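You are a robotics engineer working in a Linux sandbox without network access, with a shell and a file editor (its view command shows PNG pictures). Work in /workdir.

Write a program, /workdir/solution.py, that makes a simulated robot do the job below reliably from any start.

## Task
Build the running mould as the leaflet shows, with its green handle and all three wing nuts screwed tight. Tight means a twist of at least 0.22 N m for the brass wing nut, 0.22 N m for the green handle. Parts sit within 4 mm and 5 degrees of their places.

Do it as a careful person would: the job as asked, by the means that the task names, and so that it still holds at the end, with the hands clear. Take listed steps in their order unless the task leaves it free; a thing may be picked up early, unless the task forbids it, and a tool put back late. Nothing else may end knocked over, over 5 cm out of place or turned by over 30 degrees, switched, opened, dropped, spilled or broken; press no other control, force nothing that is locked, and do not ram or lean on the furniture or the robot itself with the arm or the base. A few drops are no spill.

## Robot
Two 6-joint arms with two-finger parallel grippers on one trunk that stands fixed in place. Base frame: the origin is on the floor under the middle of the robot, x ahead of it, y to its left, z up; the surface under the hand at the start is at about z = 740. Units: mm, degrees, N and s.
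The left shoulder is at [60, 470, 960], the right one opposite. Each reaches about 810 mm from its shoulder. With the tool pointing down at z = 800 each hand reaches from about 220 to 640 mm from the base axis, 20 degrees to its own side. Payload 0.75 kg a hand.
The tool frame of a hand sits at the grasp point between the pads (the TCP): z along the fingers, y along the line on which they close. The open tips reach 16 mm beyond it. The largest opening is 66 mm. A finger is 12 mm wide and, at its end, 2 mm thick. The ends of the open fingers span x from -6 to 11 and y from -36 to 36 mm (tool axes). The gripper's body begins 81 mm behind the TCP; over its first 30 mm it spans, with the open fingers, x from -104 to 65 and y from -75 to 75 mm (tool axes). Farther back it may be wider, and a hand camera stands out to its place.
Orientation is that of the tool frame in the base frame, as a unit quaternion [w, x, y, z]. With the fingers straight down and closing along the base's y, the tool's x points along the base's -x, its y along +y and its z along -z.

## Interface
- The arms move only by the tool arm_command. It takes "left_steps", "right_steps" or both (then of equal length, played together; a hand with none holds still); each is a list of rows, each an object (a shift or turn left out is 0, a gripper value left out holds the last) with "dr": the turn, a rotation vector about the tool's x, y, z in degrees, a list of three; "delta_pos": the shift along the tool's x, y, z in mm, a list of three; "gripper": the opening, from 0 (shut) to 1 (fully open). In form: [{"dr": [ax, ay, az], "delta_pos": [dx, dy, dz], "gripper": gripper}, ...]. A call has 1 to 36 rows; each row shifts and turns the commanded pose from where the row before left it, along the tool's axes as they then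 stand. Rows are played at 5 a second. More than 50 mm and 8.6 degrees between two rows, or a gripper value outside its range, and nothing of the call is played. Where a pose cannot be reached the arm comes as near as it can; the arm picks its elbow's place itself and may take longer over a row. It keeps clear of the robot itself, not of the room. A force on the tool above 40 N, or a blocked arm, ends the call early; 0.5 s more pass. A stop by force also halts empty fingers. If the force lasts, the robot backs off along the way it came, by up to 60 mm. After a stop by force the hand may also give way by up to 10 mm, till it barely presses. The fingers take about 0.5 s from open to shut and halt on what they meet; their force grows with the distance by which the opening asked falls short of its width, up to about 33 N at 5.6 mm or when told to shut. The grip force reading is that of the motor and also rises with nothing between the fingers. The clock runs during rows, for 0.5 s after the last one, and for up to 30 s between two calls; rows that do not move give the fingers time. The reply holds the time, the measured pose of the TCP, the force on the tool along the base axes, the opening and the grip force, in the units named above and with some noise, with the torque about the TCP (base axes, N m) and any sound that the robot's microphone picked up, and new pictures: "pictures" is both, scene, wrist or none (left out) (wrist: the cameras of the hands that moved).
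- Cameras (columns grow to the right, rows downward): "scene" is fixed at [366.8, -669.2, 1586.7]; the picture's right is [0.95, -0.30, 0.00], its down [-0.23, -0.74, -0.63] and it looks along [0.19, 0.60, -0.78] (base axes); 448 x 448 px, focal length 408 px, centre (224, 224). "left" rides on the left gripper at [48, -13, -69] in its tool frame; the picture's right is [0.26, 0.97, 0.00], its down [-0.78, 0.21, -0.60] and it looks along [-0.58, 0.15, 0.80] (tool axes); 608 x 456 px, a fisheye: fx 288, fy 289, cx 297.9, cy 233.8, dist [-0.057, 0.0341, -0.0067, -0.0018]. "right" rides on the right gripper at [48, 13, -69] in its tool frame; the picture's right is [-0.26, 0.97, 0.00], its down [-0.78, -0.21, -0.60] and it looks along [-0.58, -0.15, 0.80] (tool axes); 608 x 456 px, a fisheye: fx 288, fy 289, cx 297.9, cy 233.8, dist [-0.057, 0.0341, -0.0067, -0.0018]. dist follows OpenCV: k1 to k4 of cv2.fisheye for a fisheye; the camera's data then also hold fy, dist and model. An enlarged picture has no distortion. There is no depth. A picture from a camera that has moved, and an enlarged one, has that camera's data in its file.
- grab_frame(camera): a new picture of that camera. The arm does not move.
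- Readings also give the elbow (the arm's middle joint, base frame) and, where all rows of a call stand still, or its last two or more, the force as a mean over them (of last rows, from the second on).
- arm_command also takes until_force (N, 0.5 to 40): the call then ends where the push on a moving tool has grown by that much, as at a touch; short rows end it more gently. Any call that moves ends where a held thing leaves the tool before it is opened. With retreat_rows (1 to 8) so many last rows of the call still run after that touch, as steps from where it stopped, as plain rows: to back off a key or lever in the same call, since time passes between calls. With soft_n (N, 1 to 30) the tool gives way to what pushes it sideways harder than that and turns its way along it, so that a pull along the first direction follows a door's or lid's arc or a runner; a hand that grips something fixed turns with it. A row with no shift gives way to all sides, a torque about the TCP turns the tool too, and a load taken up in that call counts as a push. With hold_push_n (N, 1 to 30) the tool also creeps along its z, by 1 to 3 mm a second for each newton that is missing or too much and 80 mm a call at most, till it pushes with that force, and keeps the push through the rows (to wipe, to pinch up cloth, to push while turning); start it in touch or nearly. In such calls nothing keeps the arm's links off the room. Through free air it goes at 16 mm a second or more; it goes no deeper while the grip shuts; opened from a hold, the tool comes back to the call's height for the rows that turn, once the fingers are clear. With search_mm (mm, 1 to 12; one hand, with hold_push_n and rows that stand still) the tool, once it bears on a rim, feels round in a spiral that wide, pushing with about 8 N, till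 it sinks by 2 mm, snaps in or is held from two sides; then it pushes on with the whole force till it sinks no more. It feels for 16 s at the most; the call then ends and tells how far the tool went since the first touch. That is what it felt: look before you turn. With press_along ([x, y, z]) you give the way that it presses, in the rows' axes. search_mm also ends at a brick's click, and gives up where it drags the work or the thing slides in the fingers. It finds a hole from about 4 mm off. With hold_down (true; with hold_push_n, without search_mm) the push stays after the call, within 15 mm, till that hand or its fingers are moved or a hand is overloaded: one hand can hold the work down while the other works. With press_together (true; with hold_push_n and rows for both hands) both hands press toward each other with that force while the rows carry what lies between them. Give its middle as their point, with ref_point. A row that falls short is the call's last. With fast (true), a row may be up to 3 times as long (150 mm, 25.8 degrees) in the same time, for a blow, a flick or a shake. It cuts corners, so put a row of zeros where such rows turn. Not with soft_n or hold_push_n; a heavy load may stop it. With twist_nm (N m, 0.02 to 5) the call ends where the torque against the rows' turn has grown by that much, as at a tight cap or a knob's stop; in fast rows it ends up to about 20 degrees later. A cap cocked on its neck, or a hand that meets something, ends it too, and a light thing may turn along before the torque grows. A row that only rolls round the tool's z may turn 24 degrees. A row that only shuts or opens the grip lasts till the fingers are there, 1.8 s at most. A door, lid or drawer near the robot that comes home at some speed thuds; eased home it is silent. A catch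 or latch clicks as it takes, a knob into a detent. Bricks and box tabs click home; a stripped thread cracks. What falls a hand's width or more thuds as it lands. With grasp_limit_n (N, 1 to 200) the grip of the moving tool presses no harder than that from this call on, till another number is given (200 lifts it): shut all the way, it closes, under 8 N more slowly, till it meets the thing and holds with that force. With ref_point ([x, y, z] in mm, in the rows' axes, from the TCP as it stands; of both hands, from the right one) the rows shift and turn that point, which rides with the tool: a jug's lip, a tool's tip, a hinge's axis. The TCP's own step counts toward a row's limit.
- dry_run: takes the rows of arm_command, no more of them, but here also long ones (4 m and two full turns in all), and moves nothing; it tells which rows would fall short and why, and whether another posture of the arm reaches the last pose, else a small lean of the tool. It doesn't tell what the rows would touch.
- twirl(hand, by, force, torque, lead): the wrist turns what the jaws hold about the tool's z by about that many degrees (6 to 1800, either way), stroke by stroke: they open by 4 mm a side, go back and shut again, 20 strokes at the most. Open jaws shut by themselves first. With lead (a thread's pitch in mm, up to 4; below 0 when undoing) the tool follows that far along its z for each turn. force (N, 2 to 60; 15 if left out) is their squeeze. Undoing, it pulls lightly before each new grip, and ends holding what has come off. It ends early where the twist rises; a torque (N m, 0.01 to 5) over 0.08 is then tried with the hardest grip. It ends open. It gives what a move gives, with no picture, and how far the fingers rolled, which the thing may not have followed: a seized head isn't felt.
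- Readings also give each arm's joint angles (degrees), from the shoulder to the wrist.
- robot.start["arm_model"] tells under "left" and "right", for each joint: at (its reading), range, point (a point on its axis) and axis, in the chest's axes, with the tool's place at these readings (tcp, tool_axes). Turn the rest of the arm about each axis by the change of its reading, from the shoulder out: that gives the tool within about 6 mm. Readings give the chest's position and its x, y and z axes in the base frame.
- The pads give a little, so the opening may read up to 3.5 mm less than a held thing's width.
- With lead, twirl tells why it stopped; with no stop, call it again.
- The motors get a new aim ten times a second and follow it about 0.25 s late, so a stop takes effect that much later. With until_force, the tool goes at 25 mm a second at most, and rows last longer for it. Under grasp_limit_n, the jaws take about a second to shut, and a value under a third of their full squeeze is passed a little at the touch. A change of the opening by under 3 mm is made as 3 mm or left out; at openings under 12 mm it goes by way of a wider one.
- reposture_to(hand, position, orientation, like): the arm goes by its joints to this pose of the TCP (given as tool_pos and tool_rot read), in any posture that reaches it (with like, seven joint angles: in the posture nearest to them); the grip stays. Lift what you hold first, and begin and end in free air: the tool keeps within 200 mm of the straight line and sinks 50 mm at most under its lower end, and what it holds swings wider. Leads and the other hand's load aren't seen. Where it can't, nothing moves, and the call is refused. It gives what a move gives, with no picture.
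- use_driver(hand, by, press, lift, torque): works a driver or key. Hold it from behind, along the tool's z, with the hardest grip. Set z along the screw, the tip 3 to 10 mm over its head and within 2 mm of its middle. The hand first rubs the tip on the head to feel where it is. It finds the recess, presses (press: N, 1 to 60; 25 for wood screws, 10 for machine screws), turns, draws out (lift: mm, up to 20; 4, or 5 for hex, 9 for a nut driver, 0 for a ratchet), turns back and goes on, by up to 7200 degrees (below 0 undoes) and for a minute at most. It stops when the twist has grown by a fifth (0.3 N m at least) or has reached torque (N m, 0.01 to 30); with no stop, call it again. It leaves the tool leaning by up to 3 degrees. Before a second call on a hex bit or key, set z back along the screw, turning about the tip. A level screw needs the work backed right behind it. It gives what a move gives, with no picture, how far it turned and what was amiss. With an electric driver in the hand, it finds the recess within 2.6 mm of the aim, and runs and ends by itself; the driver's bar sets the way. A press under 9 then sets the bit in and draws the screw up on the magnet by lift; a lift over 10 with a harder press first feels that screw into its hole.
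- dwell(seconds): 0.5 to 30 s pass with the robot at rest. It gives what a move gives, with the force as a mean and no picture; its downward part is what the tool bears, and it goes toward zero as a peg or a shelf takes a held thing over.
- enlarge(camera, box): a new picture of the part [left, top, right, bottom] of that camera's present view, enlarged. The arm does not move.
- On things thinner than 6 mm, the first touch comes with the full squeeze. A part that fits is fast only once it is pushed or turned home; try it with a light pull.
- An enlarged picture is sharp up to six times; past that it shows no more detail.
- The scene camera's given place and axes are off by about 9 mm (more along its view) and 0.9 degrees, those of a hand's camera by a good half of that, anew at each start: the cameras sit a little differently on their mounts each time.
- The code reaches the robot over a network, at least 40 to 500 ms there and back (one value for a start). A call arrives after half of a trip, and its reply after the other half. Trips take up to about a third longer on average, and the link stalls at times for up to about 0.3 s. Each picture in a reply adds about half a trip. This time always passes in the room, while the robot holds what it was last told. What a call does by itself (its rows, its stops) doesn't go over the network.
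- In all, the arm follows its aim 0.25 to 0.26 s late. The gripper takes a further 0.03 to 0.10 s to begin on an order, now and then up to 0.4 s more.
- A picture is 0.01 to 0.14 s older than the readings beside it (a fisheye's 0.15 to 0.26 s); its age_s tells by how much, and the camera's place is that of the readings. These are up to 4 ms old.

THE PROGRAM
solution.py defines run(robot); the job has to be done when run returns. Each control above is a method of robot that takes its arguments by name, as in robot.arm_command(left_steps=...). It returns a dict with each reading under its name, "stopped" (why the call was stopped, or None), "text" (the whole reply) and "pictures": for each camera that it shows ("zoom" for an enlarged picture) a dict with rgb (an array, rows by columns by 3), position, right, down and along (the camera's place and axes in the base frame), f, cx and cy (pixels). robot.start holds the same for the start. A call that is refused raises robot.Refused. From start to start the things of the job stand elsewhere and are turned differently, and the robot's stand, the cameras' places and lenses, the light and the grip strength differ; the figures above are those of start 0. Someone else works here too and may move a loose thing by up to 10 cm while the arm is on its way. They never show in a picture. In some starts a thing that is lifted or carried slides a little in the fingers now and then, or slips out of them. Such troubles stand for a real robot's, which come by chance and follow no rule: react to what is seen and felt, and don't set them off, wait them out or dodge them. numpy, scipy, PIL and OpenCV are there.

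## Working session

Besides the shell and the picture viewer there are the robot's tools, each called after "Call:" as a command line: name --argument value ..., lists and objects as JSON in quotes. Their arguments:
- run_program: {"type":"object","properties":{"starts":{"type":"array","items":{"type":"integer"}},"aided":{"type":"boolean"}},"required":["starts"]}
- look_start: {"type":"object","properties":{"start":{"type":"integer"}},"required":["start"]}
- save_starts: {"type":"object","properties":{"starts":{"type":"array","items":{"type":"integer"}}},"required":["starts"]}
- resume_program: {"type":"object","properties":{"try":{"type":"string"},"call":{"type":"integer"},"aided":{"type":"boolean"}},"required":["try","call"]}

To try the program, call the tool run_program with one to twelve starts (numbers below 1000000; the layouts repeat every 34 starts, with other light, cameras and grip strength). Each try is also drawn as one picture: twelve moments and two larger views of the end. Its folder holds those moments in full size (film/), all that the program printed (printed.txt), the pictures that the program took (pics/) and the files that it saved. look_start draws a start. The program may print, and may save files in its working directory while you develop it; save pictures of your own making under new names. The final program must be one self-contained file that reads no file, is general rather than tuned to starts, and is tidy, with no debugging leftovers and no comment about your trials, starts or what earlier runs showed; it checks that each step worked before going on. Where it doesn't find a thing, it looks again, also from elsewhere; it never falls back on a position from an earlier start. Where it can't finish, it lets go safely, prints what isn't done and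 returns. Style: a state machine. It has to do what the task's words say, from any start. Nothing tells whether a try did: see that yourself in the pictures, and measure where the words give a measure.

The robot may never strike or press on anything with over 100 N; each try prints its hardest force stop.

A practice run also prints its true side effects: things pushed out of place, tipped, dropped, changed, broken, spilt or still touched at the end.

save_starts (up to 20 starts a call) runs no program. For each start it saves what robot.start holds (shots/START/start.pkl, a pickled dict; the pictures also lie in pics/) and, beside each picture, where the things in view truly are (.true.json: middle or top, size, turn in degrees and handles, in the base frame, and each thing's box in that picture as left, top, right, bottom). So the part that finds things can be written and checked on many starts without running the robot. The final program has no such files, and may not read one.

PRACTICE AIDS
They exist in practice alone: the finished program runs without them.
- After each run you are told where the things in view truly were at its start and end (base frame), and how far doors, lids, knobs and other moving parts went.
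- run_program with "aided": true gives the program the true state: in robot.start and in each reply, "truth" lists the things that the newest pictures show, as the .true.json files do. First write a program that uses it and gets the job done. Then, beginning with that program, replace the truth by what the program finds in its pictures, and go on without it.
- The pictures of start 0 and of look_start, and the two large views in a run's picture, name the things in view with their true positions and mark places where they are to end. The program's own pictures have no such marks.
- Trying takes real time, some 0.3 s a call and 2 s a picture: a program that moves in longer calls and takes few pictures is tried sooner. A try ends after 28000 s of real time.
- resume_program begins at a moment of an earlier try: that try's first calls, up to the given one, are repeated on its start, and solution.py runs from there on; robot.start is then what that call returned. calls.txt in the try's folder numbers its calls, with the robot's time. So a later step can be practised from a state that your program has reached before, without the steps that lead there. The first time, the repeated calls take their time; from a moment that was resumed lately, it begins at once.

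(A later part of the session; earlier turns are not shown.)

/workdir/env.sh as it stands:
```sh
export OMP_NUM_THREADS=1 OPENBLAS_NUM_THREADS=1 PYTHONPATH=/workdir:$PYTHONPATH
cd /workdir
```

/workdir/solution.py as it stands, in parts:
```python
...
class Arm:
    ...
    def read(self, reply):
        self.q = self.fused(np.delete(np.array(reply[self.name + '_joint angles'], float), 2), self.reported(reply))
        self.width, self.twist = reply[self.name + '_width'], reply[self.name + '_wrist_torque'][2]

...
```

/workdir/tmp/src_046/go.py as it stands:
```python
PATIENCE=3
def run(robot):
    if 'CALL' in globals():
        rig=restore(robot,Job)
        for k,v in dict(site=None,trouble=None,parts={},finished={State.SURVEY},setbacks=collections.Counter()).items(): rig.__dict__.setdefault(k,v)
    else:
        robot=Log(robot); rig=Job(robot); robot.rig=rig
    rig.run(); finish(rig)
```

```bash
. /workdir/env.sh; cd /workdir; ls; cat fresh.sh; wc -l src/*.py
```

```text
__pycache__
armfit.py
ba_free.py
design.py
dimfit.py
dims.py
dv.py
e1.py
e2.py
e3.py
e4.py
ed.py
env.sh
fresh.sh
frozen
gt.py
jb.py
jd.py
jfit.py
jid.py
lib.py
mk.py
mont.py
pics
plot.py
rdet.sh
recal.py
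runs
shots
solution.py
src
start0
sv.py
t1.py
t2.py
t_c.py
t_cl.py
t_drift.py
t_e.py
t_g.py
t_h.py
t_h1.py
t_h2.py
t_h3.py
t_h4.py
t_h5.py
t_h6.py
t_j.py
t_k.py
t_m.py
t_m2.py
t_n.py
t_n2.py
t_n3.py
t_n4.py
t_p.py
t_roll.py
t_roll2.py
t_s.py
t_sl.py
t_tr.py
t_u.py
t_x.py
t_y.py
t_y2.py
t_y3.py
tall.sh
tdet.py
tg.py
tmp
top.py
topv.py
tr.sh
tsim.py
tw.sh
cd /workdir; cat src/p[1-9]*.py src/dev1.py src/go.py > solution.py
    39 src/dev0.py
    56 src/dev1.py
    22 src/e10.py
    23 src/e11.py
    30 src/e2.py
    11 src/e3.py
    22 src/e4.py
    30 src/e5.py
    13 src/e6.py
     5 src/e7.py
     9 src/e8.py
    33 src/e9.py
     8 src/go.py
     6 src/go1.py
    45 src/kin0.py
   119 src/p1_geometry.py
   186 src/p2_shapes.py
   204 src/p3_vision.py
   292 src/p4_arms.py
   231 src/p5_motion.py
   247 src/p6_finding.py
   492 src/p7_planning.py
   336 src/p8_handling.py
   478 src/p9_building.py
   233 src/p9z_job.py
    75 src/vis0.py
    67 src/x0.py
    15 src/x1.py
    14 src/x2.py
    14 src/x3.py
    20 src/x4.py
     9 src/x5.py
    21 src/x6.py
    10 src/x7.py
    15 src/x8.py
    29 src/x9.py
  3459 total
```

```bash
. /workdir/env.sh; cd /workdir; bash fresh.sh; cat src/go.py src/dev1.py; python -c "import ast;ast.parse(open('solution.py').read())"; wc solution.py; rm -rf tmp/src_054; cp -r src tmp/src_054; df -h /workdir | tail -1
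```

```text
PATIENCE=4
def run(robot):
    if 'CALL' in globals():
        rig=restore(robot,Job)
        for k,v in dict(site=None,trouble=None,parts={},finished={State.SURVEY},setbacks=collections.Counter()).items(): rig.__dict__.setdefault(k,v)
    else:
        robot=Log(robot); rig=Job(robot); robot.rig=rig
    rig.run(); finish(rig)
import pickle, time, io, base64, zlib
np.set_printoptions(precision=2,suppress=True,linewidth=170)
class _P(pickle.Pickler):
    def persistent_id(s,o):
        if isinstance(o,type) and globals().get(o.__name__) is o and o.__module__==Arm.__module__: return ('g',o.__name__)
        if isinstance(o,Log): return ('robot',0)
        if isinstance(o,(View,Exception)): return ('view',0)
        if isinstance(o,np.ndarray) and o.ndim==3 and o.dtype==np.uint8: return ('img',o.shape)
        if isinstance(o,Shape):
            for k,v in SHAPES.items():
                if v is o: return ('shape',k)
class _U(pickle.Unpickler):
    def persistent_load(s,p): return Exception if p[1] in ('Lost','Stuck') else globals()[p[1]] if p[0]=='g' else s.robot if p[0]=='robot' else None if p[0]=='view' else np.broadcast_to(np.uint8(0),p[1]) if p[0]=='img' else SHAPES[p[1]]
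def freeze(o):
    f=io.BytesIO(); _P(f).dump(o); return zlib.compress(f.getvalue())
def thaw(b,robot):
    u=_U(io.BytesIO(zlib.decompress(b))); u.robot=robot; return u.load()
class Log:
    def __init__(s,robot,n=0):
        s.r=robot; s.n=n; s.Refused=robot.Refused; s.start=robot.start; s.rig=None; s.add('start',{},robot.start,None)
    def add(s,name,kw,r,state):
        d={k:v for k,v in r.items() if k not in('pictures','text')}; d['_before']=state
        d['text']=r.get('text')
        d['pictures']={c:{k:(v if k!='rgb' else cv2.imencode('.png',v)[1]) for k,v in p.items()} for c,p in (r.get('pictures') or {}).items()}
        with open('log.pkl','ab') as f: pickle.dump((s.n,name,kw,d),f)
        s.n+=1; s.last=r
    def __getattr__(s,name):
        def f(**kw):
            state=freeze(s.rig) if s.rig else None
            r=getattr(s.r,name)(**kw); s.add(name,kw,r,state)
            for a in s.rig.arms if s.rig else []:
                if a.name+'_steps' in kw or kw.get('hand')==a.name: a.was=(a.aim,a.sent,bool(r.get('stopped')))
            return r
        return f
def restore(robot,cls=None):
    robot=Log(robot,CALL); rig=thaw(base64.b64decode(STATE),robot); robot.rig=rig
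    if cls: rig.__class__=cls
    for a in rig.arms:
        a.read(robot.start); a.push=getattr(a,'push',0.0); a.observed=getattr(a,'observed',False); a.illusion=getattr(a,'illusion',np.zeros(3)); rig.failures=getattr(rig,'failures',collections.Counter())
        if not hasattr(a,'sent'): a.told(a.aim); a.adrift=True
        elif a.adrift and hasattr(a,'was'): a.aim,a.sent,a.adrift=a.was
    return rig
def say(rig,*a):
    with open('trace.txt','a') as f: print(f'[{rig.robot.n-1}]',*a,file=f)
def finish(rig): rig.robot.dwell(seconds=0.5)
T0=time.time()
def trace(rig,*a):
    if a[0]=='==': a=a+(f'cpu {time.process_time():.0f} wall {time.time()-T0:.0f}',)
    if 'last' in getattr(rig.robot,'__dict__',{}) and not getattr(rig,'quiet',0): say(rig,*[f'{x:.2f}' if isinstance(x,float) else x for x in a])
def show(steps): return ' '.join(f"{s.arm.name[0]}{'SGDA'[s.kind]}({s.T[0,3]:.0f},{s.T[1,3]:.0f}|t{angle_between((s.T@s.grasp.T)[:3,2],-Z):.0f})" for s in steps)
def blame(e):
    import traceback
    tb=traceback.extract_tb(e.__traceback__)
    s=type(e).__name__+' '+'>'.join(f'{f.name}:{f.lineno}' for f in tb[1:])
    if not isinstance(e,Setback): print(s); raise e
    return s+' : '+str(e)
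  2882  17979 146909 solution.py
/dev/vda        252G   13G   69G  16% /
```

Call:
run_program --starts '[56,57,58,60,61,63,64,65,66,67,42]' --aided true

```text
start 56: the program ran to its end; ended at 714 s after 327 calls; force stops 0; side effects: none; picture: runs/054_start56/film.png
truly, at the start (base frame, mm): mould slipper middle [322.0, -175.0, 791.0], turned 95.0 degrees; mould stock middle [585.0, 89.0, 791.0], turned -66.0 degrees; zinc template middle [565.0, 262.0, 789.0], turned -52.0 degrees; red brace middle [406.0, -418.0, 746.0], turned 152.0 degrees; red brace middle [603.0, -84.0, 746.0], turned 51.0 degrees; green handle middle [619.0, -391.0, 757.0], turned 148.0 degrees; brass wing nut middle [531.0, -221.0, 748.0], turned -38.0 degrees; brass wing nut middle [493.0, -301.0, 748.0], turned -149.0 degrees; brass wing nut middle [647.0, -264.0, 748.0], turned 130.0 degrees; template rest middle [566.0, 262.0, 781.0], turned -52.0 degrees
truly, at the end (base frame, mm): mould slipper middle [400.0, -183.0, 762.0], turned 90.0 degrees; mould stock middle [585.0, 89.0, 791.0], turned -66.0 degrees; zinc template middle [565.0, 262.0, 789.0], turned -52.0 degrees; red brace middle [406.0, -418.0, 746.0], turned 152.0 degrees; red brace middle [603.0, -84.0, 746.0], turned 51.0 degrees; green handle middle [619.0, -391.0, 757.0], turned 148.0 degrees; brass wing nut middle [531.0, -221.0, 748.0], turned -38.0 degrees; brass wing nut middle [493.0, -301.0, 748.0], turned -149.0 degrees; brass wing nut middle [647.0, -264.0, 748.0], turned 130.0 degrees
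SLIPPER: the slipper has slipped out of the fingers
RECOVER: the slipper is nowhere to be seen
SLIPPER: there is no free way to move the slipper
SLIPPER: there is no free way to move the slipper
Not done: slipper, stock, template, handle, low brace, high brace, low nut, high nut, stock nut

start 57: the program ran to its end; ended at 2668 s after 1563 calls; force stops 0; side effects: none; picture: runs/054_start57/film.png
truly, at the start (base frame, mm): mould slipper middle [429.0, 30.0, 791.0], turned -70.0 degrees; mould stock middle [424.0, 222.0, 791.0], turned -87.0 degrees; zinc template middle [506.0, 464.0, 744.0], turned -92.0 degrees; red brace middle [606.0, 56.0, 746.0], turned 64.0 degrees; red brace middle [494.0, -287.0, 746.0], turned -157.0 degrees; green handle middle [534.0, -162.0, 757.0], turned 40.0 degrees; brass wing nut middle [411.0, -159.0, 748.0], turned 79.0 degrees; brass wing nut middle [306.0, -276.0, 748.0], turned 120.0 degrees; brass wing nut middle [602.0, -80.0, 748.0], turned -31.0 degrees; template rest middle [488.0, 350.0, 781.0], turned -90.0 degrees
truly, at the end (base frame, mm): mould slipper middle [371.0, 50.0, 791.0], turned -63.0 degrees; mould stock middle [428.0, 79.0, 791.0], turned -63.0 degrees; zinc template middle [439.0, 85.0, 777.0], turned -63.0 degrees; red brace middle [409.0, 131.0, 818.0], turned -11.0 degrees; red brace middle [458.0, 33.0, 830.0], turned 65.0 degrees; green handle middle [378.0, 54.0, 834.0], turned 54.0 degrees; brass wing nut middle [321.0, 148.0, 834.0], turned -26.0 degrees; brass wing nut middle [421.0, -48.0, 846.0], turned 66.0 degrees; brass wing nut middle [495.0, 113.0, 845.0], turned 153.0 degrees
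LOW_NUT: the nut is not where it was
All steps are done.

start 58: the program ran to its end; ended at 2391 s after 1532 calls; force stops 0; side effects: none; picture: runs/054_start58/film.png
truly, at the start (base frame, mm): mould slipper middle [487.0, 96.0, 791.0], turned -54.0 degrees; mould stock middle [397.0, 322.0, 791.0], turned -123.0 degrees; zinc template middle [406.0, 565.0, 744.0], turned -91.0 degrees; red brace middle [531.0, -239.0, 746.0], turned -175.0 degrees; red brace middle [274.0, 23.0, 746.0], turned -92.0 degrees; green handle middle [322.0, -298.0, 757.0], turned -122.0 degrees; brass wing nut middle [477.0, -387.0, 748.0], turned 78.0 degrees; brass wing nut middle [449.0, -101.0, 748.0], turned -22.0 degrees; brass wing nut middle [435.0, -172.0, 748.0], turned -25.0 degrees; template rest middle [388.0, 450.0, 781.0], turned -90.0 degrees; leaflet middle [735.0, 27.0, 873.0], turned -94.0 degrees
truly, at the end (base frame, mm): mould slipper middle [335.0, 17.0, 791.0], turned 33.0 degrees; mould stock middle [301.0, 70.0, 791.0], turned 33.0 degrees; zinc template middle [294.0, 80.0, 777.0], turned 33.0 degrees; red brace middle [251.0, 45.0, 818.0], turned -95.0 degrees; red brace middle [344.0, 104.0, 830.0], turned 162.0 degrees; green handle middle [331.0, 24.0, 834.0], turned -134.0 degrees; brass wing nut middle [243.0, -43.0, 834.0], turned 85.0 degrees; brass wing nut middle [259.0, 133.0, 845.0], turned -61.0 degrees; brass wing nut middle [428.0, 76.0, 846.0], turned -39.0 degrees; template rest middle [388.0, 450.0, 781.0], turned -90.0 degrees
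STOCK_NUT: the nut is not where it was
All steps are done.

start 60: the program ran to its end; ended at 3570 s after 2001 calls; force stops 0; side effects: none; picture: runs/054_start60/film.png
truly, at the start (base frame, mm): mould slipper middle [437.0, -67.0, 791.0], turned 122.0 degrees; mould stock middle [517.0, 100.0, 791.0], turned -93.0 degrees; zinc template middle [475.0, 317.0, 785.0], turned -94.0 degrees; red brace middle [692.0, -446.0, 746.0], turned -88.0 degrees; red brace middle [498.0, -455.0, 746.0], turned -64.0 degrees; green handle middle [486.0, -254.0, 757.0], turned 81.0 degrees; brass wing nut middle [386.0, -238.0, 748.0], turned 123.0 degrees; brass wing nut middle [334.0, -421.0, 748.0], turned 173.0 degrees; brass wing nut middle [614.0, -160.0, 748.0], turned -74.0 degrees; template rest middle [567.0, 310.0, 781.0], turned -94.0 degrees
truly, at the end (base frame, mm): mould slipper middle [294.0, -55.0, 791.0], turned -111.0 degrees; mould stock middle [354.0, -79.0, 791.0], turned -111.0 degrees; zinc template middle [366.0, -83.0, 777.0], turned -111.0 degrees; red brace middle [380.0, -29.0, 818.0], turned 121.0 degrees; red brace middle [341.0, -132.0, 830.0], turned 17.0 degrees; green handle middle [302.0, -58.0, 834.0], turned 26.0 degrees; brass wing nut middle [333.0, 47.0, 834.0], turned -59.0 degrees; brass wing nut middle [256.0, -158.0, 846.0], turned -121.0 degrees; brass wing nut middle [425.0, -106.0, 845.0], turned 55.0 degrees
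HANDLE: the handle has slipped out of the fingers
HANDLE: the handle has slipped out of the fingers
HANDLE: the handle is not where it was
All steps are done.

start 61: the program ran to its end; ended at 2587 s after 1595 calls; force stops 0; side effects: none; picture: runs/054_start61/film.png
truly, at the start (base frame, mm): mould slipper middle [478.0, 112.0, 791.0], turned 177.0 degrees; mould stock middle [453.0, 180.0, 791.0], turned -95.0 degrees; zinc template middle [492.0, -77.0, 744.0], turned 166.0 degrees; red brace middle [327.0, -114.0, 746.0], turned -80.0 degrees; red brace middle [537.0, -308.0, 746.0], turned -11.0 degrees; green handle middle [550.0, -230.0, 757.0], turned 134.0 degrees; brass wing nut middle [352.0, -287.0, 748.0], turned 121.0 degrees; brass wing nut middle [369.0, -468.0, 748.0], turned 101.0 degrees; brass wing nut middle [309.0, -376.0, 748.0], turned 61.0 degrees; template rest middle [438.0, 300.0, 781.0], turned -90.0 degrees
truly, at the end (base frame, mm): mould slipper middle [290.0, 76.0, 791.0], turned -82.0 degrees; mould stock middle [354.0, 85.0, 791.0], turned -82.0 degrees; zinc template middle [366.0, 87.0, 777.0], turned -82.0 degrees; red brace middle [352.0, 139.0, 818.0], turned 150.0 degrees; red brace middle [367.0, 33.0, 830.0], turned 46.0 degrees; green handle middle [298.0, 78.0, 834.0], turned -143.0 degrees; brass wing nut middle [275.0, 185.0, 834.0], turned -32.0 degrees; brass wing nut middle [429.0, 95.0, 845.0], turned 144.0 degrees; brass wing nut middle [305.0, -33.0, 846.0], turned -100.0 degrees
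HIGH_NUT: the nut is not where it was
All steps are done.

start 63: the program ran to its end; ended at 3255 s after 1831 calls; force stops 0; side effects: none; picture: runs/054_start63/film.png
truly, at the start (base frame, mm): mould slipper middle [527.0, 140.0, 791.0], turned 15.0 degrees; mould stock middle [535.0, 279.0, 791.0], turned -82.0 degrees; zinc template middle [490.0, 354.0, 750.0], turned -89.0 degrees; red brace middle [587.0, -368.0, 746.0], turned 23.0 degrees; red brace middle [483.0, -266.0, 746.0], turned 5.0 degrees; green handle middle [645.0, -224.0, 757.0], turned 97.0 degrees; brass wing nut middle [336.0, 40.0, 748.0], turned 42.0 degrees; brass wing nut middle [502.0, -26.0, 748.0], turned 126.0 degrees; brass wing nut middle [414.0, -24.0, 748.0], turned -148.0 degrees; template rest middle [487.0, 403.0, 781.0], turned -89.0 degrees
truly, at the end (base frame, mm): mould slipper middle [340.0, -74.0, 791.0], turned -107.0 degrees; mould stock middle [402.0, -93.0, 791.0], turned -106.0 degrees; zinc template middle [413.0, -96.0, 777.0], turned -107.0 degrees; red brace middle [391.0, -146.0, 830.0], turned 22.0 degrees; red brace middle [423.0, -42.0, 818.0], turned -54.0 degrees; green handle middle [348.0, -77.0, 834.0], turned -141.0 degrees; brass wing nut middle [308.0, -180.0, 846.0], turned -136.0 degrees; brass wing nut middle [474.0, -114.0, 845.0], turned 56.0 degrees; brass wing nut middle [372.0, 31.0, 834.0], turned -54.0 degrees; template rest middle [487.0, 403.0, 781.0], turned -89.0 degrees
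SLIPPER: the nut has slipped out of the fingers
TEMPLATE: the template has slipped out of the fingers
TEMPLATE: the template has slipped out of the fingers
HIGH_BRACE: the brace has slipped out of the fingers
All steps are done.

start 64: the program ran to its end; ended at 2570 s after 1419 calls; force stops 0; side effects: none; picture: runs/054_start64/film.png
truly, at the start (base frame, mm): mould slipper middle [394.0, 6.0, 791.0], turned -95.0 degrees; mould stock middle [437.0, 271.0, 791.0], turned -105.0 degrees; zinc template middle [371.0, 573.0, 775.0], turned -85.0 degrees; red brace middle [488.0, -8.0, 746.0], turned 75.0 degrees; red brace middle [441.0, -329.0, 746.0], turned 82.0 degrees; green handle middle [590.0, -104.0, 757.0], turned 155.0 degrees; brass wing nut middle [274.0, 94.0, 748.0], turned -157.0 degrees; brass wing nut middle [330.0, -77.0, 748.0], turned 82.0 degrees; brass wing nut middle [288.0, -342.0, 748.0], turned 110.0 degrees
truly, at the end (base frame, mm): mould slipper middle [424.0, 43.0, 791.0], turned 88.0 degrees; mould stock middle [360.0, 44.0, 791.0], turned 89.0 degrees; zinc template middle [348.0, 45.0, 777.0], turned 89.0 degrees; red brace middle [354.0, -10.0, 818.0], turned -40.0 degrees; red brace middle [356.0, 98.0, 830.0], turned -143.0 degrees; green handle middle [416.0, 43.0, 834.0], turned -131.0 degrees; brass wing nut middle [285.0, 46.0, 845.0], turned -47.0 degrees; brass wing nut middle [428.0, 153.0, 846.0], turned -30.0 degrees; brass wing nut middle [421.0, -67.0, 834.0], turned 69.0 degrees; template rest middle [361.0, 435.0, 781.0], turned -58.0 degrees
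All steps are done.

start 65: the program ran to its end; ended at 2266 s after 1423 calls; force stops 0; side effects: none; picture: runs/054_start65/film.png
truly, at the start (base frame, mm): mould slipper middle [452.0, 268.0, 791.0], turned 87.0 degrees; mould stock middle [435.0, 461.0, 791.0], turned -77.0 degrees; zinc template middle [644.0, 348.0, 744.0], turned -170.0 degrees; red brace middle [485.0, 8.0, 746.0], turned -97.0 degrees; red brace middle [372.0, -10.0, 746.0], turned -108.0 degrees; green handle middle [649.0, -55.0, 757.0], turned -74.0 degrees; brass wing nut middle [446.0, -203.0, 748.0], turned 57.0 degrees; brass wing nut middle [588.0, -34.0, 748.0], turned -47.0 degrees; brass wing nut middle [526.0, -182.0, 748.0], turned 74.0 degrees; template rest middle [488.0, 550.0, 781.0], turned -90.0 degrees; leaflet middle [808.0, 209.0, 873.0], turned -89.0 degrees
truly, at the end (base frame, mm): mould slipper middle [342.0, 87.0, 791.0], turned -80.0 degrees; mould stock middle [405.0, 97.0, 791.0], turned -80.0 degrees; zinc template middle [417.0, 100.0, 777.0], turned -79.0 degrees; red brace middle [421.0, 46.0, 830.0], turned 48.0 degrees; red brace middle [402.0, 153.0, 818.0], turned -28.0 degrees; green handle middle [350.0, 88.0, 834.0], turned 2.0 degrees; brass wing nut middle [362.0, -22.0, 846.0], turned -108.0 degrees; brass wing nut middle [323.0, 195.0, 834.0], turned -35.0 degrees; brass wing nut middle [480.0, 111.0, 845.0], turned -29.0 degrees; template rest middle [488.0, 550.0, 781.0], turned -90.0 degrees
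All steps are done.

start 66: the program ran to its end; ended at 2875 s after 1770 calls; force stops 0; side effects: none; picture: runs/054_start66/film.png
truly, at the start (base frame, mm): mould slipper middle [505.0, -218.0, 791.0], turned -23.0 degrees; mould stock middle [526.0, 181.0, 791.0], turned -100.0 degrees; zinc template middle [371.0, 220.0, 744.0], turned -86.0 degrees; red brace middle [418.0, 3.0, 746.0], turned -115.0 degrees; red brace middle [372.0, -448.0, 746.0], turned 131.0 degrees; green handle middle [684.0, -506.0, 757.0], turned 7.0 degrees; brass wing nut middle [587.0, -371.0, 748.0], turned 11.0 degrees; brass wing nut middle [520.0, 10.0, 748.0], turned -49.0 degrees; brass wing nut middle [517.0, -513.0, 748.0], turned 80.0 degrees; template rest middle [417.0, 305.0, 781.0], turned -85.0 degrees
truly, at the end (base frame, mm): mould slipper middle [335.0, -64.0, 791.0], turned -105.0 degrees; mould stock middle [397.0, -80.0, 791.0], turned -104.0 degrees; zinc template middle [409.0, -83.0, 777.0], turned -104.0 degrees; red brace middle [417.0, -28.0, 818.0], turned 128.0 degrees; red brace middle [390.0, -134.0, 830.0], turned -156.0 degrees; green handle middle [343.0, -66.0, 834.0], turned -157.0 degrees; brass wing nut middle [470.0, -99.0, 845.0], turned -140.0 degrees; brass wing nut middle [363.0, 43.0, 834.0], turned -50.0 degrees; brass wing nut middle [307.0, -170.0, 846.0], turned 67.0 degrees; template rest middle [417.0, 305.0, 781.0], turned -85.0 degrees
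SLIPPER: the nut has slipped out of the fingers
All steps are done.

start 67: the program ran to its end; ended at 3358 s after 1616 calls; force stops 0; side effects: none; picture: runs/054_start67/film.png
truly, at the start (base frame, mm): mould slipper middle [468.0, 26.0, 791.0], turned 123.0 degrees; mould stock middle [514.0, 199.0, 791.0], turned -91.0 degrees; zinc template middle [430.0, 424.0, 752.0], turned -122.0 degrees; red brace middle [508.0, -244.0, 746.0], turned 2.0 degrees; red brace middle [550.0, -419.0, 746.0], turned -79.0 degrees; green handle middle [525.0, -184.0, 757.0], turned 169.0 degrees; brass wing nut middle [366.0, -299.0, 748.0], turned 18.0 degrees; brass wing nut middle [389.0, -406.0, 748.0], turned 173.0 degrees; brass wing nut middle [329.0, -416.0, 748.0], turned 50.0 degrees; template rest middle [570.0, 330.0, 781.0], turned -51.0 degrees
truly, at the end (base frame, mm): mould slipper middle [333.0, 87.0, 791.0], turned -83.0 degrees; mould stock middle [398.0, 93.0, 791.0], turned -84.0 degrees; zinc template middle [410.0, 95.0, 777.0], turned -84.0 degrees; red brace middle [397.0, 148.0, 818.0], turned 148.0 degrees; red brace middle [410.0, 41.0, 830.0], turned -136.0 degrees; green handle middle [341.0, 88.0, 834.0], turned 91.0 degrees; brass wing nut middle [321.0, 196.0, 834.0], turned -23.0 degrees; brass wing nut middle [473.0, 102.0, 845.0], turned -68.0 degrees; brass wing nut middle [346.0, -22.0, 846.0], turned 71.0 degrees
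All steps are done.

start 42: the program ran to its end; ended at 2910 s after 1744 calls; force stops 0; side effects: none; picture: runs/054_start42/film.png
truly, at the start (base frame, mm): mould slipper middle [429.0, 26.0, 791.0], turned -3.0 degrees; mould stock middle [406.0, 275.0, 791.0], turned -75.0 degrees; zinc template middle [578.0, 372.0, 752.0], turned -74.0 degrees; red brace middle [245.0, -174.0, 746.0], turned 73.0 degrees; red brace middle [425.0, -292.0, 746.0], turned -173.0 degrees; green handle middle [370.0, -456.0, 757.0], turned -171.0 degrees; brass wing nut middle [380.0, -174.0, 748.0], turned 20.0 degrees; brass wing nut middle [226.0, -388.0, 748.0], turned -108.0 degrees; brass wing nut middle [448.0, -368.0, 748.0], turned 110.0 degrees; template rest middle [385.0, 390.0, 781.0], turned -78.0 degrees
truly, at the end (base frame, mm): mould slipper middle [394.0, 45.0, 791.0], turned 86.0 degrees; mould stock middle [329.0, 48.0, 791.0], turned 87.0 degrees; zinc template middle [318.0, 49.0, 777.0], turned 87.0 degrees; red brace middle [328.0, 103.0, 830.0], turned -145.0 degrees; red brace middle [321.0, -6.0, 818.0], turned 139.0 degrees; green handle middle [386.0, 46.0, 834.0], turned -174.0 degrees; brass wing nut middle [226.0, -388.0, 748.0], turned -108.0 degrees; brass wing nut middle [387.0, -65.0, 834.0], turned 54.0 degrees; template rest middle [385.0, 390.0, 781.0], turned -78.0 degrees
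HIGH_NUT: the nut is not where it was
HIGH_NUT: there is no free way to move the nut
HIGH_NUT: there is no free way to move the nut
HIGH_NUT: there is no free way to move the nut
Not done: high nut, stock nut
```

```bash
. /workdir/env.sh; cd /workdir; cat tr.sh; cat runs/054_start56/trace.txt | cut -c1-220 | tail -50
```

```text
# tr.sh RUN FROM TO [exclude-regex]
awk -v a=$2 -v b=$3 '{n=substr($1,2)+0} n>=a && n<=b' runs/$1/trace.txt | grep -Ev "${4:-@@@}" | sed 's/  */ /g; s/\[0\. 0\. 0\.\]//; s/\[ /[/g' | cut -c1-${W:-170}
[0] == SURVEY cpu 0 wall 0
[72] leaf 0.68 stoc 0.82 slip 0.67 brac 0.81 brac 0.79 temp 0.77 rest 0.73 hand 0.59 nut 0.75 nut 0.73 nut 0.66 []
[72] leaf 0.68 stoc 0.82 slip 0.67 brac 0.81 brac 0.79 temp 0.77 rest 0.73 hand 0.59 nut 0.75 nut 0.73 nut 0.66 []
[72] == PREPARE cpu 60 wall 407
[72] site? [320. -60.] -100.00 5.60 14.22
[72] site [320. -60.] -100.00 (115.19711199764404, 165.55303088067177)
[72] == SLIPPER cpu 96 wall 600
[72] slipper rS(314,-175|t0) rG(320,-60|t0)
[76] confirm slipper 0.59 [ 0.44 -0.39 -0.02  0.06  0.03 -0.13]
[80] confirm slipper 0.49 [ 0.06 -0.55  0.01 -0.    0.11  0.07]
[87] inspect slipper 0.47 [ 0.36  0.48 -0.34  0.17  0.44  0.12] 49.70 [0. 0. 0.]
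[87] slipper rG(320,-60|t0)
[88] Lost set_slipper:2717>put:2014>reach:1910>go:1013>follow:937>play:918 : the slipper has slipped out of the fingers
[88] == RECOVER cpu 97 wall 637
[168] doubt slipper 0.01
[168] doubt slipper 0.01
[168] Lost recover:2803 : the slipper is nowhere to be seen
[168] == RECOVER cpu 128 wall 824
[246] doubt slipper 0.01 0.64 [ 41.29   8.6   24.53 126.13  10.21 117.63]
[246] == SLIPPER cpu 146 wall 976
[246] slipper 
[246] Stuck set_slipper:2716>bring:2093>slide:2060 : there is no free way to move the slipper
[246] == RECOVER cpu 146 wall 977
[325] == SLIPPER cpu 148 wall 1107
[325] slipper 
[325] Stuck set_slipper:2716>bring:2093>slide:2060 : there is no free way to move the slipper
[325] == GIVE_UP cpu 149 wall 1107
```

View /workdir/runs/054_start56/film.png

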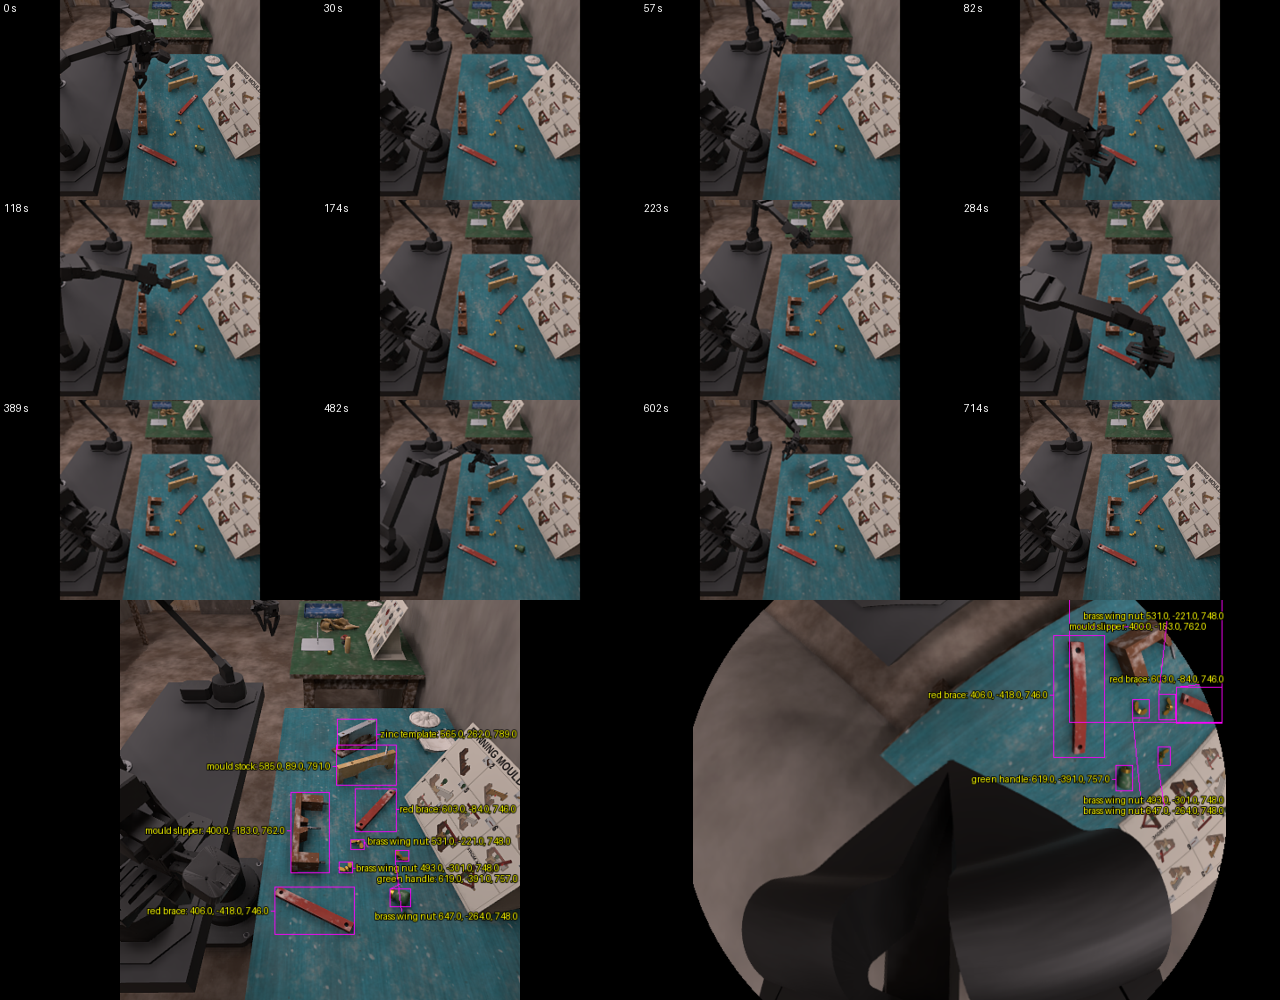

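```bash
. /workdir/env.sh; cd /workdir; cat src/p9z_job.py
```

```text
# ---------------------------------------------------------------- the job

THINGS = dict(leaflet=1, stock=1, slipper=1, brace=2, template=1, rest=1, handle=1, nut=3)
PATIENCE, AWKWARD, ASKEW = 8, 4.5, 0.8


class Job(Screwer):
    """The state machine: a state for each step of the leaflet, and one that deals with setbacks."""

    def __init__(self, robot):
        super().__init__(robot)
        self.site = self.trouble = None
        self.parts, self.finished, self.setbacks = {}, set(), collections.Counter()

    def run(self):
        handlers = {State.SURVEY: self.look_about, State.PREPARE: self.prepare, State.SLIPPER: self.set_slipper,
                    State.CHECK: self.check, State.RECOVER: self.recover, State.GIVE_UP: self.give_up}
        handlers.update({state: functools.partial(self.screw_on if place.part in SCREWS else self.put_on, state)
                         for state, place in PLACES.items() if place.stud})
        state = self.pending()
        while state is not State.DONE:
            try:
                trace(self, '==', state.name)
                state = handlers[state]()
            except Exception as trouble:
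                print(f'{state.name}: {trouble}')
                trace(self, blame(trouble))
                self.trouble = trouble
                self.setbacks[self.pending()] += 1
                if state is State.GIVE_UP:
                    return
                state = State.RECOVER if self.setbacks[self.pending()] < PATIENCE else State.GIVE_UP

    def pending(self):
        return next(state for state in State if state not in self.finished)

    def finish(self, state):
        self.finished.add(state)
        return self.pending()

    def part(self, state):
        """The part for a step: of like parts, the one in a hand, or else by the shortest ways."""
        if state in self.parts and self.parts[state].base:
            return self.parts[state]
        name = PLACES[state].part
        steps = [s for s, place in PLACES.items() if place.part == name and not (s in self.parts and self.parts[s].base)]
        loose, held = [body for body in self.named(name) if not body.base], [arm.load for arm in self.arms]

        def cost(order):
            ways = [norm(body.centre - (self.site @ PLACES[s].seats[0])[:3, 3]) ** 2 for s, body in zip(steps, order)]
            return order[0] not in held, sum(ways)

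        self.parts.update(zip(steps, min(itertools.permutations(loose), key=cost)))
        return self.parts[state]

    def look_about(self):
        """Calibrates the arms and finds all things; what is missing is sought again from other postures."""
        self.bodies, views = [], self.survey(10.0 * bool(self.setbacks))
        if not calibrate(self.arms, views):
            raise Setback('the pictures of the bench do not agree')
        self.bench = bench_outline(views)
        for again in (False, True):
            for name, count in THINGS.items():
                if len(self.named(name)) < count:
                    self.bodies += find(views, name, LEAFLET_AREA if name == 'leaflet' else WORK_AREA, self.bench, self.bodies,
                                        count - len(self.named(name)))
            missing = [name for name, count in THINGS.items() if len(self.named(name)) < count]
            trace(self, *[f'{b.name[:4]} {b.score:.2f}' for b in self.bodies], missing)
            if missing and not again:
                views += self.survey(10.0)
        if set(missing) - {'leaflet'}:
            raise Setback(f'not found: {", ".join(missing)}')
        return self.finish(State.SURVEY)

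    def prepare(self):
        """Chooses where to build, and clears that site."""
        if self.site is None:
            self.site = self.best_site()
            trace(self, 'site', self.site[:2, 3], azimuth(self.site[:3, 0]), gap(self.site, self.slipper.T))
        self.make_room(False)
        return self.finish(State.PREPARE)

    def best_site(self):
        """The site that does best in a rehearsal, of those that look about as good at first sight."""
        options = []
        for site, rough in zip(*sites(self, self.slipper)):
            if all(rough + 16 < cost for cost, _ in options):
                options.append((rough + self.rehearse(site), site))
                trace(self, 'site?', site[:2, 3], azimuth(site[:3, 0]), rough, options[-1][0] - rough)
        return min(options, key=lambda option: option[0])[1]

    def rehearse(self, site):
        """What it would cost to bring the large parts to a site and to tighten the screws there."""
        stage, cost, mould = copy.copy(self), 0.0, ghosts(site)
        fixtures = [body for body in self.bodies if body.name not in GRASPS]
        gone = [body for body in self.others(*fixtures) if min(separation(body, ghost) for ghost in mould[:2]) < ELBOW_ROOM]
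        for index, (state, place) in enumerate(PLACES.items()):
            if place.part in SCREWS:
                stage.bodies, screw = fixtures + mould[:index + 1], mould[index]
                cost += min(2 * max(stage.team(state, screw.at(screw.T @ pose(rz(yaw))))[0] for yaw in (0, 60, 120)), 2 * DEAD_END)
            elif place.part != 'brace':
                body = self.named(place.part)[0]
                cost += min(Plan(self, body, site @ place.seats, 0.0, mould[:index], gone=gone).total, DEAD_END)
                gone.append(body)
        return cost

    def make_room(self, foresee):
        """Puts aside the parts that lie on the site and, with foresight, those that the mould would bar the way to."""
        self.reserved = ghosts(self.site)
        states = [state for state, place in PLACES.items() if place.stud and state not in self.finished]
        for state in states * 2:
            body, standing = self.part(state), ghosts(self.site, state)
            task, held = (body, self.site @ PLACES[state].seats, 0.0, standing), any(arm.load is body for arm in self.arms)
            if body.base:
                continue
            if foresee and not held and not self.failures[body] and picking_cost(self, body, self.others(body)) > AWKWARD and best_slide(self, body):
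                self.slide(body)
            move = held or min(separation(body, ghost) for ghost in standing[:2]) < ELBOW_ROOM - 6
            if foresee and not move:
                gone = [self.part(earlier) for earlier in states[:states.index(state)]]
                move = Plan(self, *task, aside=True).total + 0.7 < min(Plan(self, *task, gone=gone).total, DEAD_END)
            if move:
                self.put_aside(*task)

    def put_aside(self, body, goals, costs, standing):
        step = self.bring(body, goals, costs, standing, True)
        self.put(step.arm, step.T)

    def set_slipper(self):
        if (np.array(gap(self.site, self.slipper.T)) > (12, 5)).any():
            step = self.bring(self.slipper, [self.site])
            self.put(step.arm, step.T)
        self.site = levelled(self.slipper.T, BENCH)
        self.make_room(True)
        return self.finish(State.SLIPPER)

    def put_on(self, state):
        body = self.part(state)
        if not body.base:
            step = self.bring(body, self.seats(state))
            self.lower(step.arm, state, int(np.argmin([gap(seat, step.T)[1] for seat in self.seats(state)])))
        return self.finish(state)

    def screw_on(self, state):
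        body, stud = self.part(state), PLACES[state].stud
        if not body.base:
            self.start_thread(state, body)
        self.run_down(body, stud, self.seats(state)[0, 2, 3])
        if state is State.HANDLE:
            self.clamp(body)
        else:
            self.tighten(state, body)
        return self.finish(state)

    def clamp(self, handle):
        """Tightens the handle, and does so anew if it has clamped the stock askew."""
        for attempt in range(4):
            if attempt:
                self.wrench(State.HANDLE, handle, 0, undo=True)
            self.square(handle)
            self.tighten(State.HANDLE, handle)
            self.overview(2)
            if abs(self.skew) < ASKEW + 0.1 * attempt:
                return

    def check(self):
        """Looks the mould over from several sides and takes the hands away."""
        views = self.overview(3)
        for state, body in self.parts.items():
            twin = body.at(body.T)
            score = refine(views, twin, self.others(body), loose=slack(2, 2))
            trace(self, state.name, score, difference(twin.T, body.T))
            if score < SEEN or norm(twin.centre - body.centre) > 4:
                print(f'The {state.name.lower().replace("_", " ")} was not seen in its place at the end.')
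        for arm in self.arms:
            self.park(arm)
        print('All steps are done.')
        return State.DONE

    def free_hands(self, anyhow):
        for arm in self.arms:
            if arm.load and arm.width < 0.5 * arm.grasp.width:
                self.dropped(arm)
            if not arm.load and arm.width > 3 and self.clearance(arm, arm.q) < 15:
                self.grip(arm, arm.width + 16)
        for arm in sorted(self.arms, key=lambda arm: bool(arm.load)):
            self.back_off(arm)
        for arm in self.arms:
            if arm.load:
                self.unload(arm, anyhow)

    def try_place(self, views, body):
        """Mounts a lost part if the views show it in its place or on its stud."""
        state = self.pending()
        if self.parts.get(state) is not body or body.base:
            return
        self.track(nearest_views(views, self.slipper, self.others(self.slipper), 4))
        places, screw = self.seats(state), body.name in SCREWS
        twin = body.at(shifted(places[0], 3 * screw * Z))
        known = self.others(body)
        score = best_fit(nearest_views(views, twin, known, 4), twin, known, shifted(places, 3 * screw * Z), slack([1, 1, 3], [1, 1, 15]))
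        off = twin.T[:3, 3] - places[0, :3, 3]
        trace(self, 'in place?', score, off)
        if score > 0.5 and norm(off[:2]) < 3 and off[2] < (7.5 if screw else 2.5):
            self.mount(body, twin.T)

    def recover(self):
        """Frees the hands and looks again where everything is."""
        count, lost = self.setbacks[self.pending()], getattr(self.trouble, 'body', None)
        self.free_hands(count > 2)
        if State.SURVEY in self.finished:
            views, loose = self.survey(10.0 * (count > 1)), self.others(*(arm.load for arm in self.arms))
            if lost in loose:
                views += self.look_round(lost, 3, 200 + lost.shape.radius)
                self.review(views, [self.slipper])
                self.try_place(views, lost)
            if lost in self.review(views, loose):
                raise Lost(lost, 'is nowhere to be seen')
        return self.pending()

    def give_up(self):
        """Says what is not done, puts down what is held and takes the hands away."""
        print('Not done:', ', '.join(state.name.lower().replace('_', ' ') for state in PLACES if state not in self.finished))
        try:
            self.free_hands(True)
        finally:
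            for arm in self.arms:
                self.park(arm)
        return State.DONE


def run(robot):
    Job(robot).run()
```

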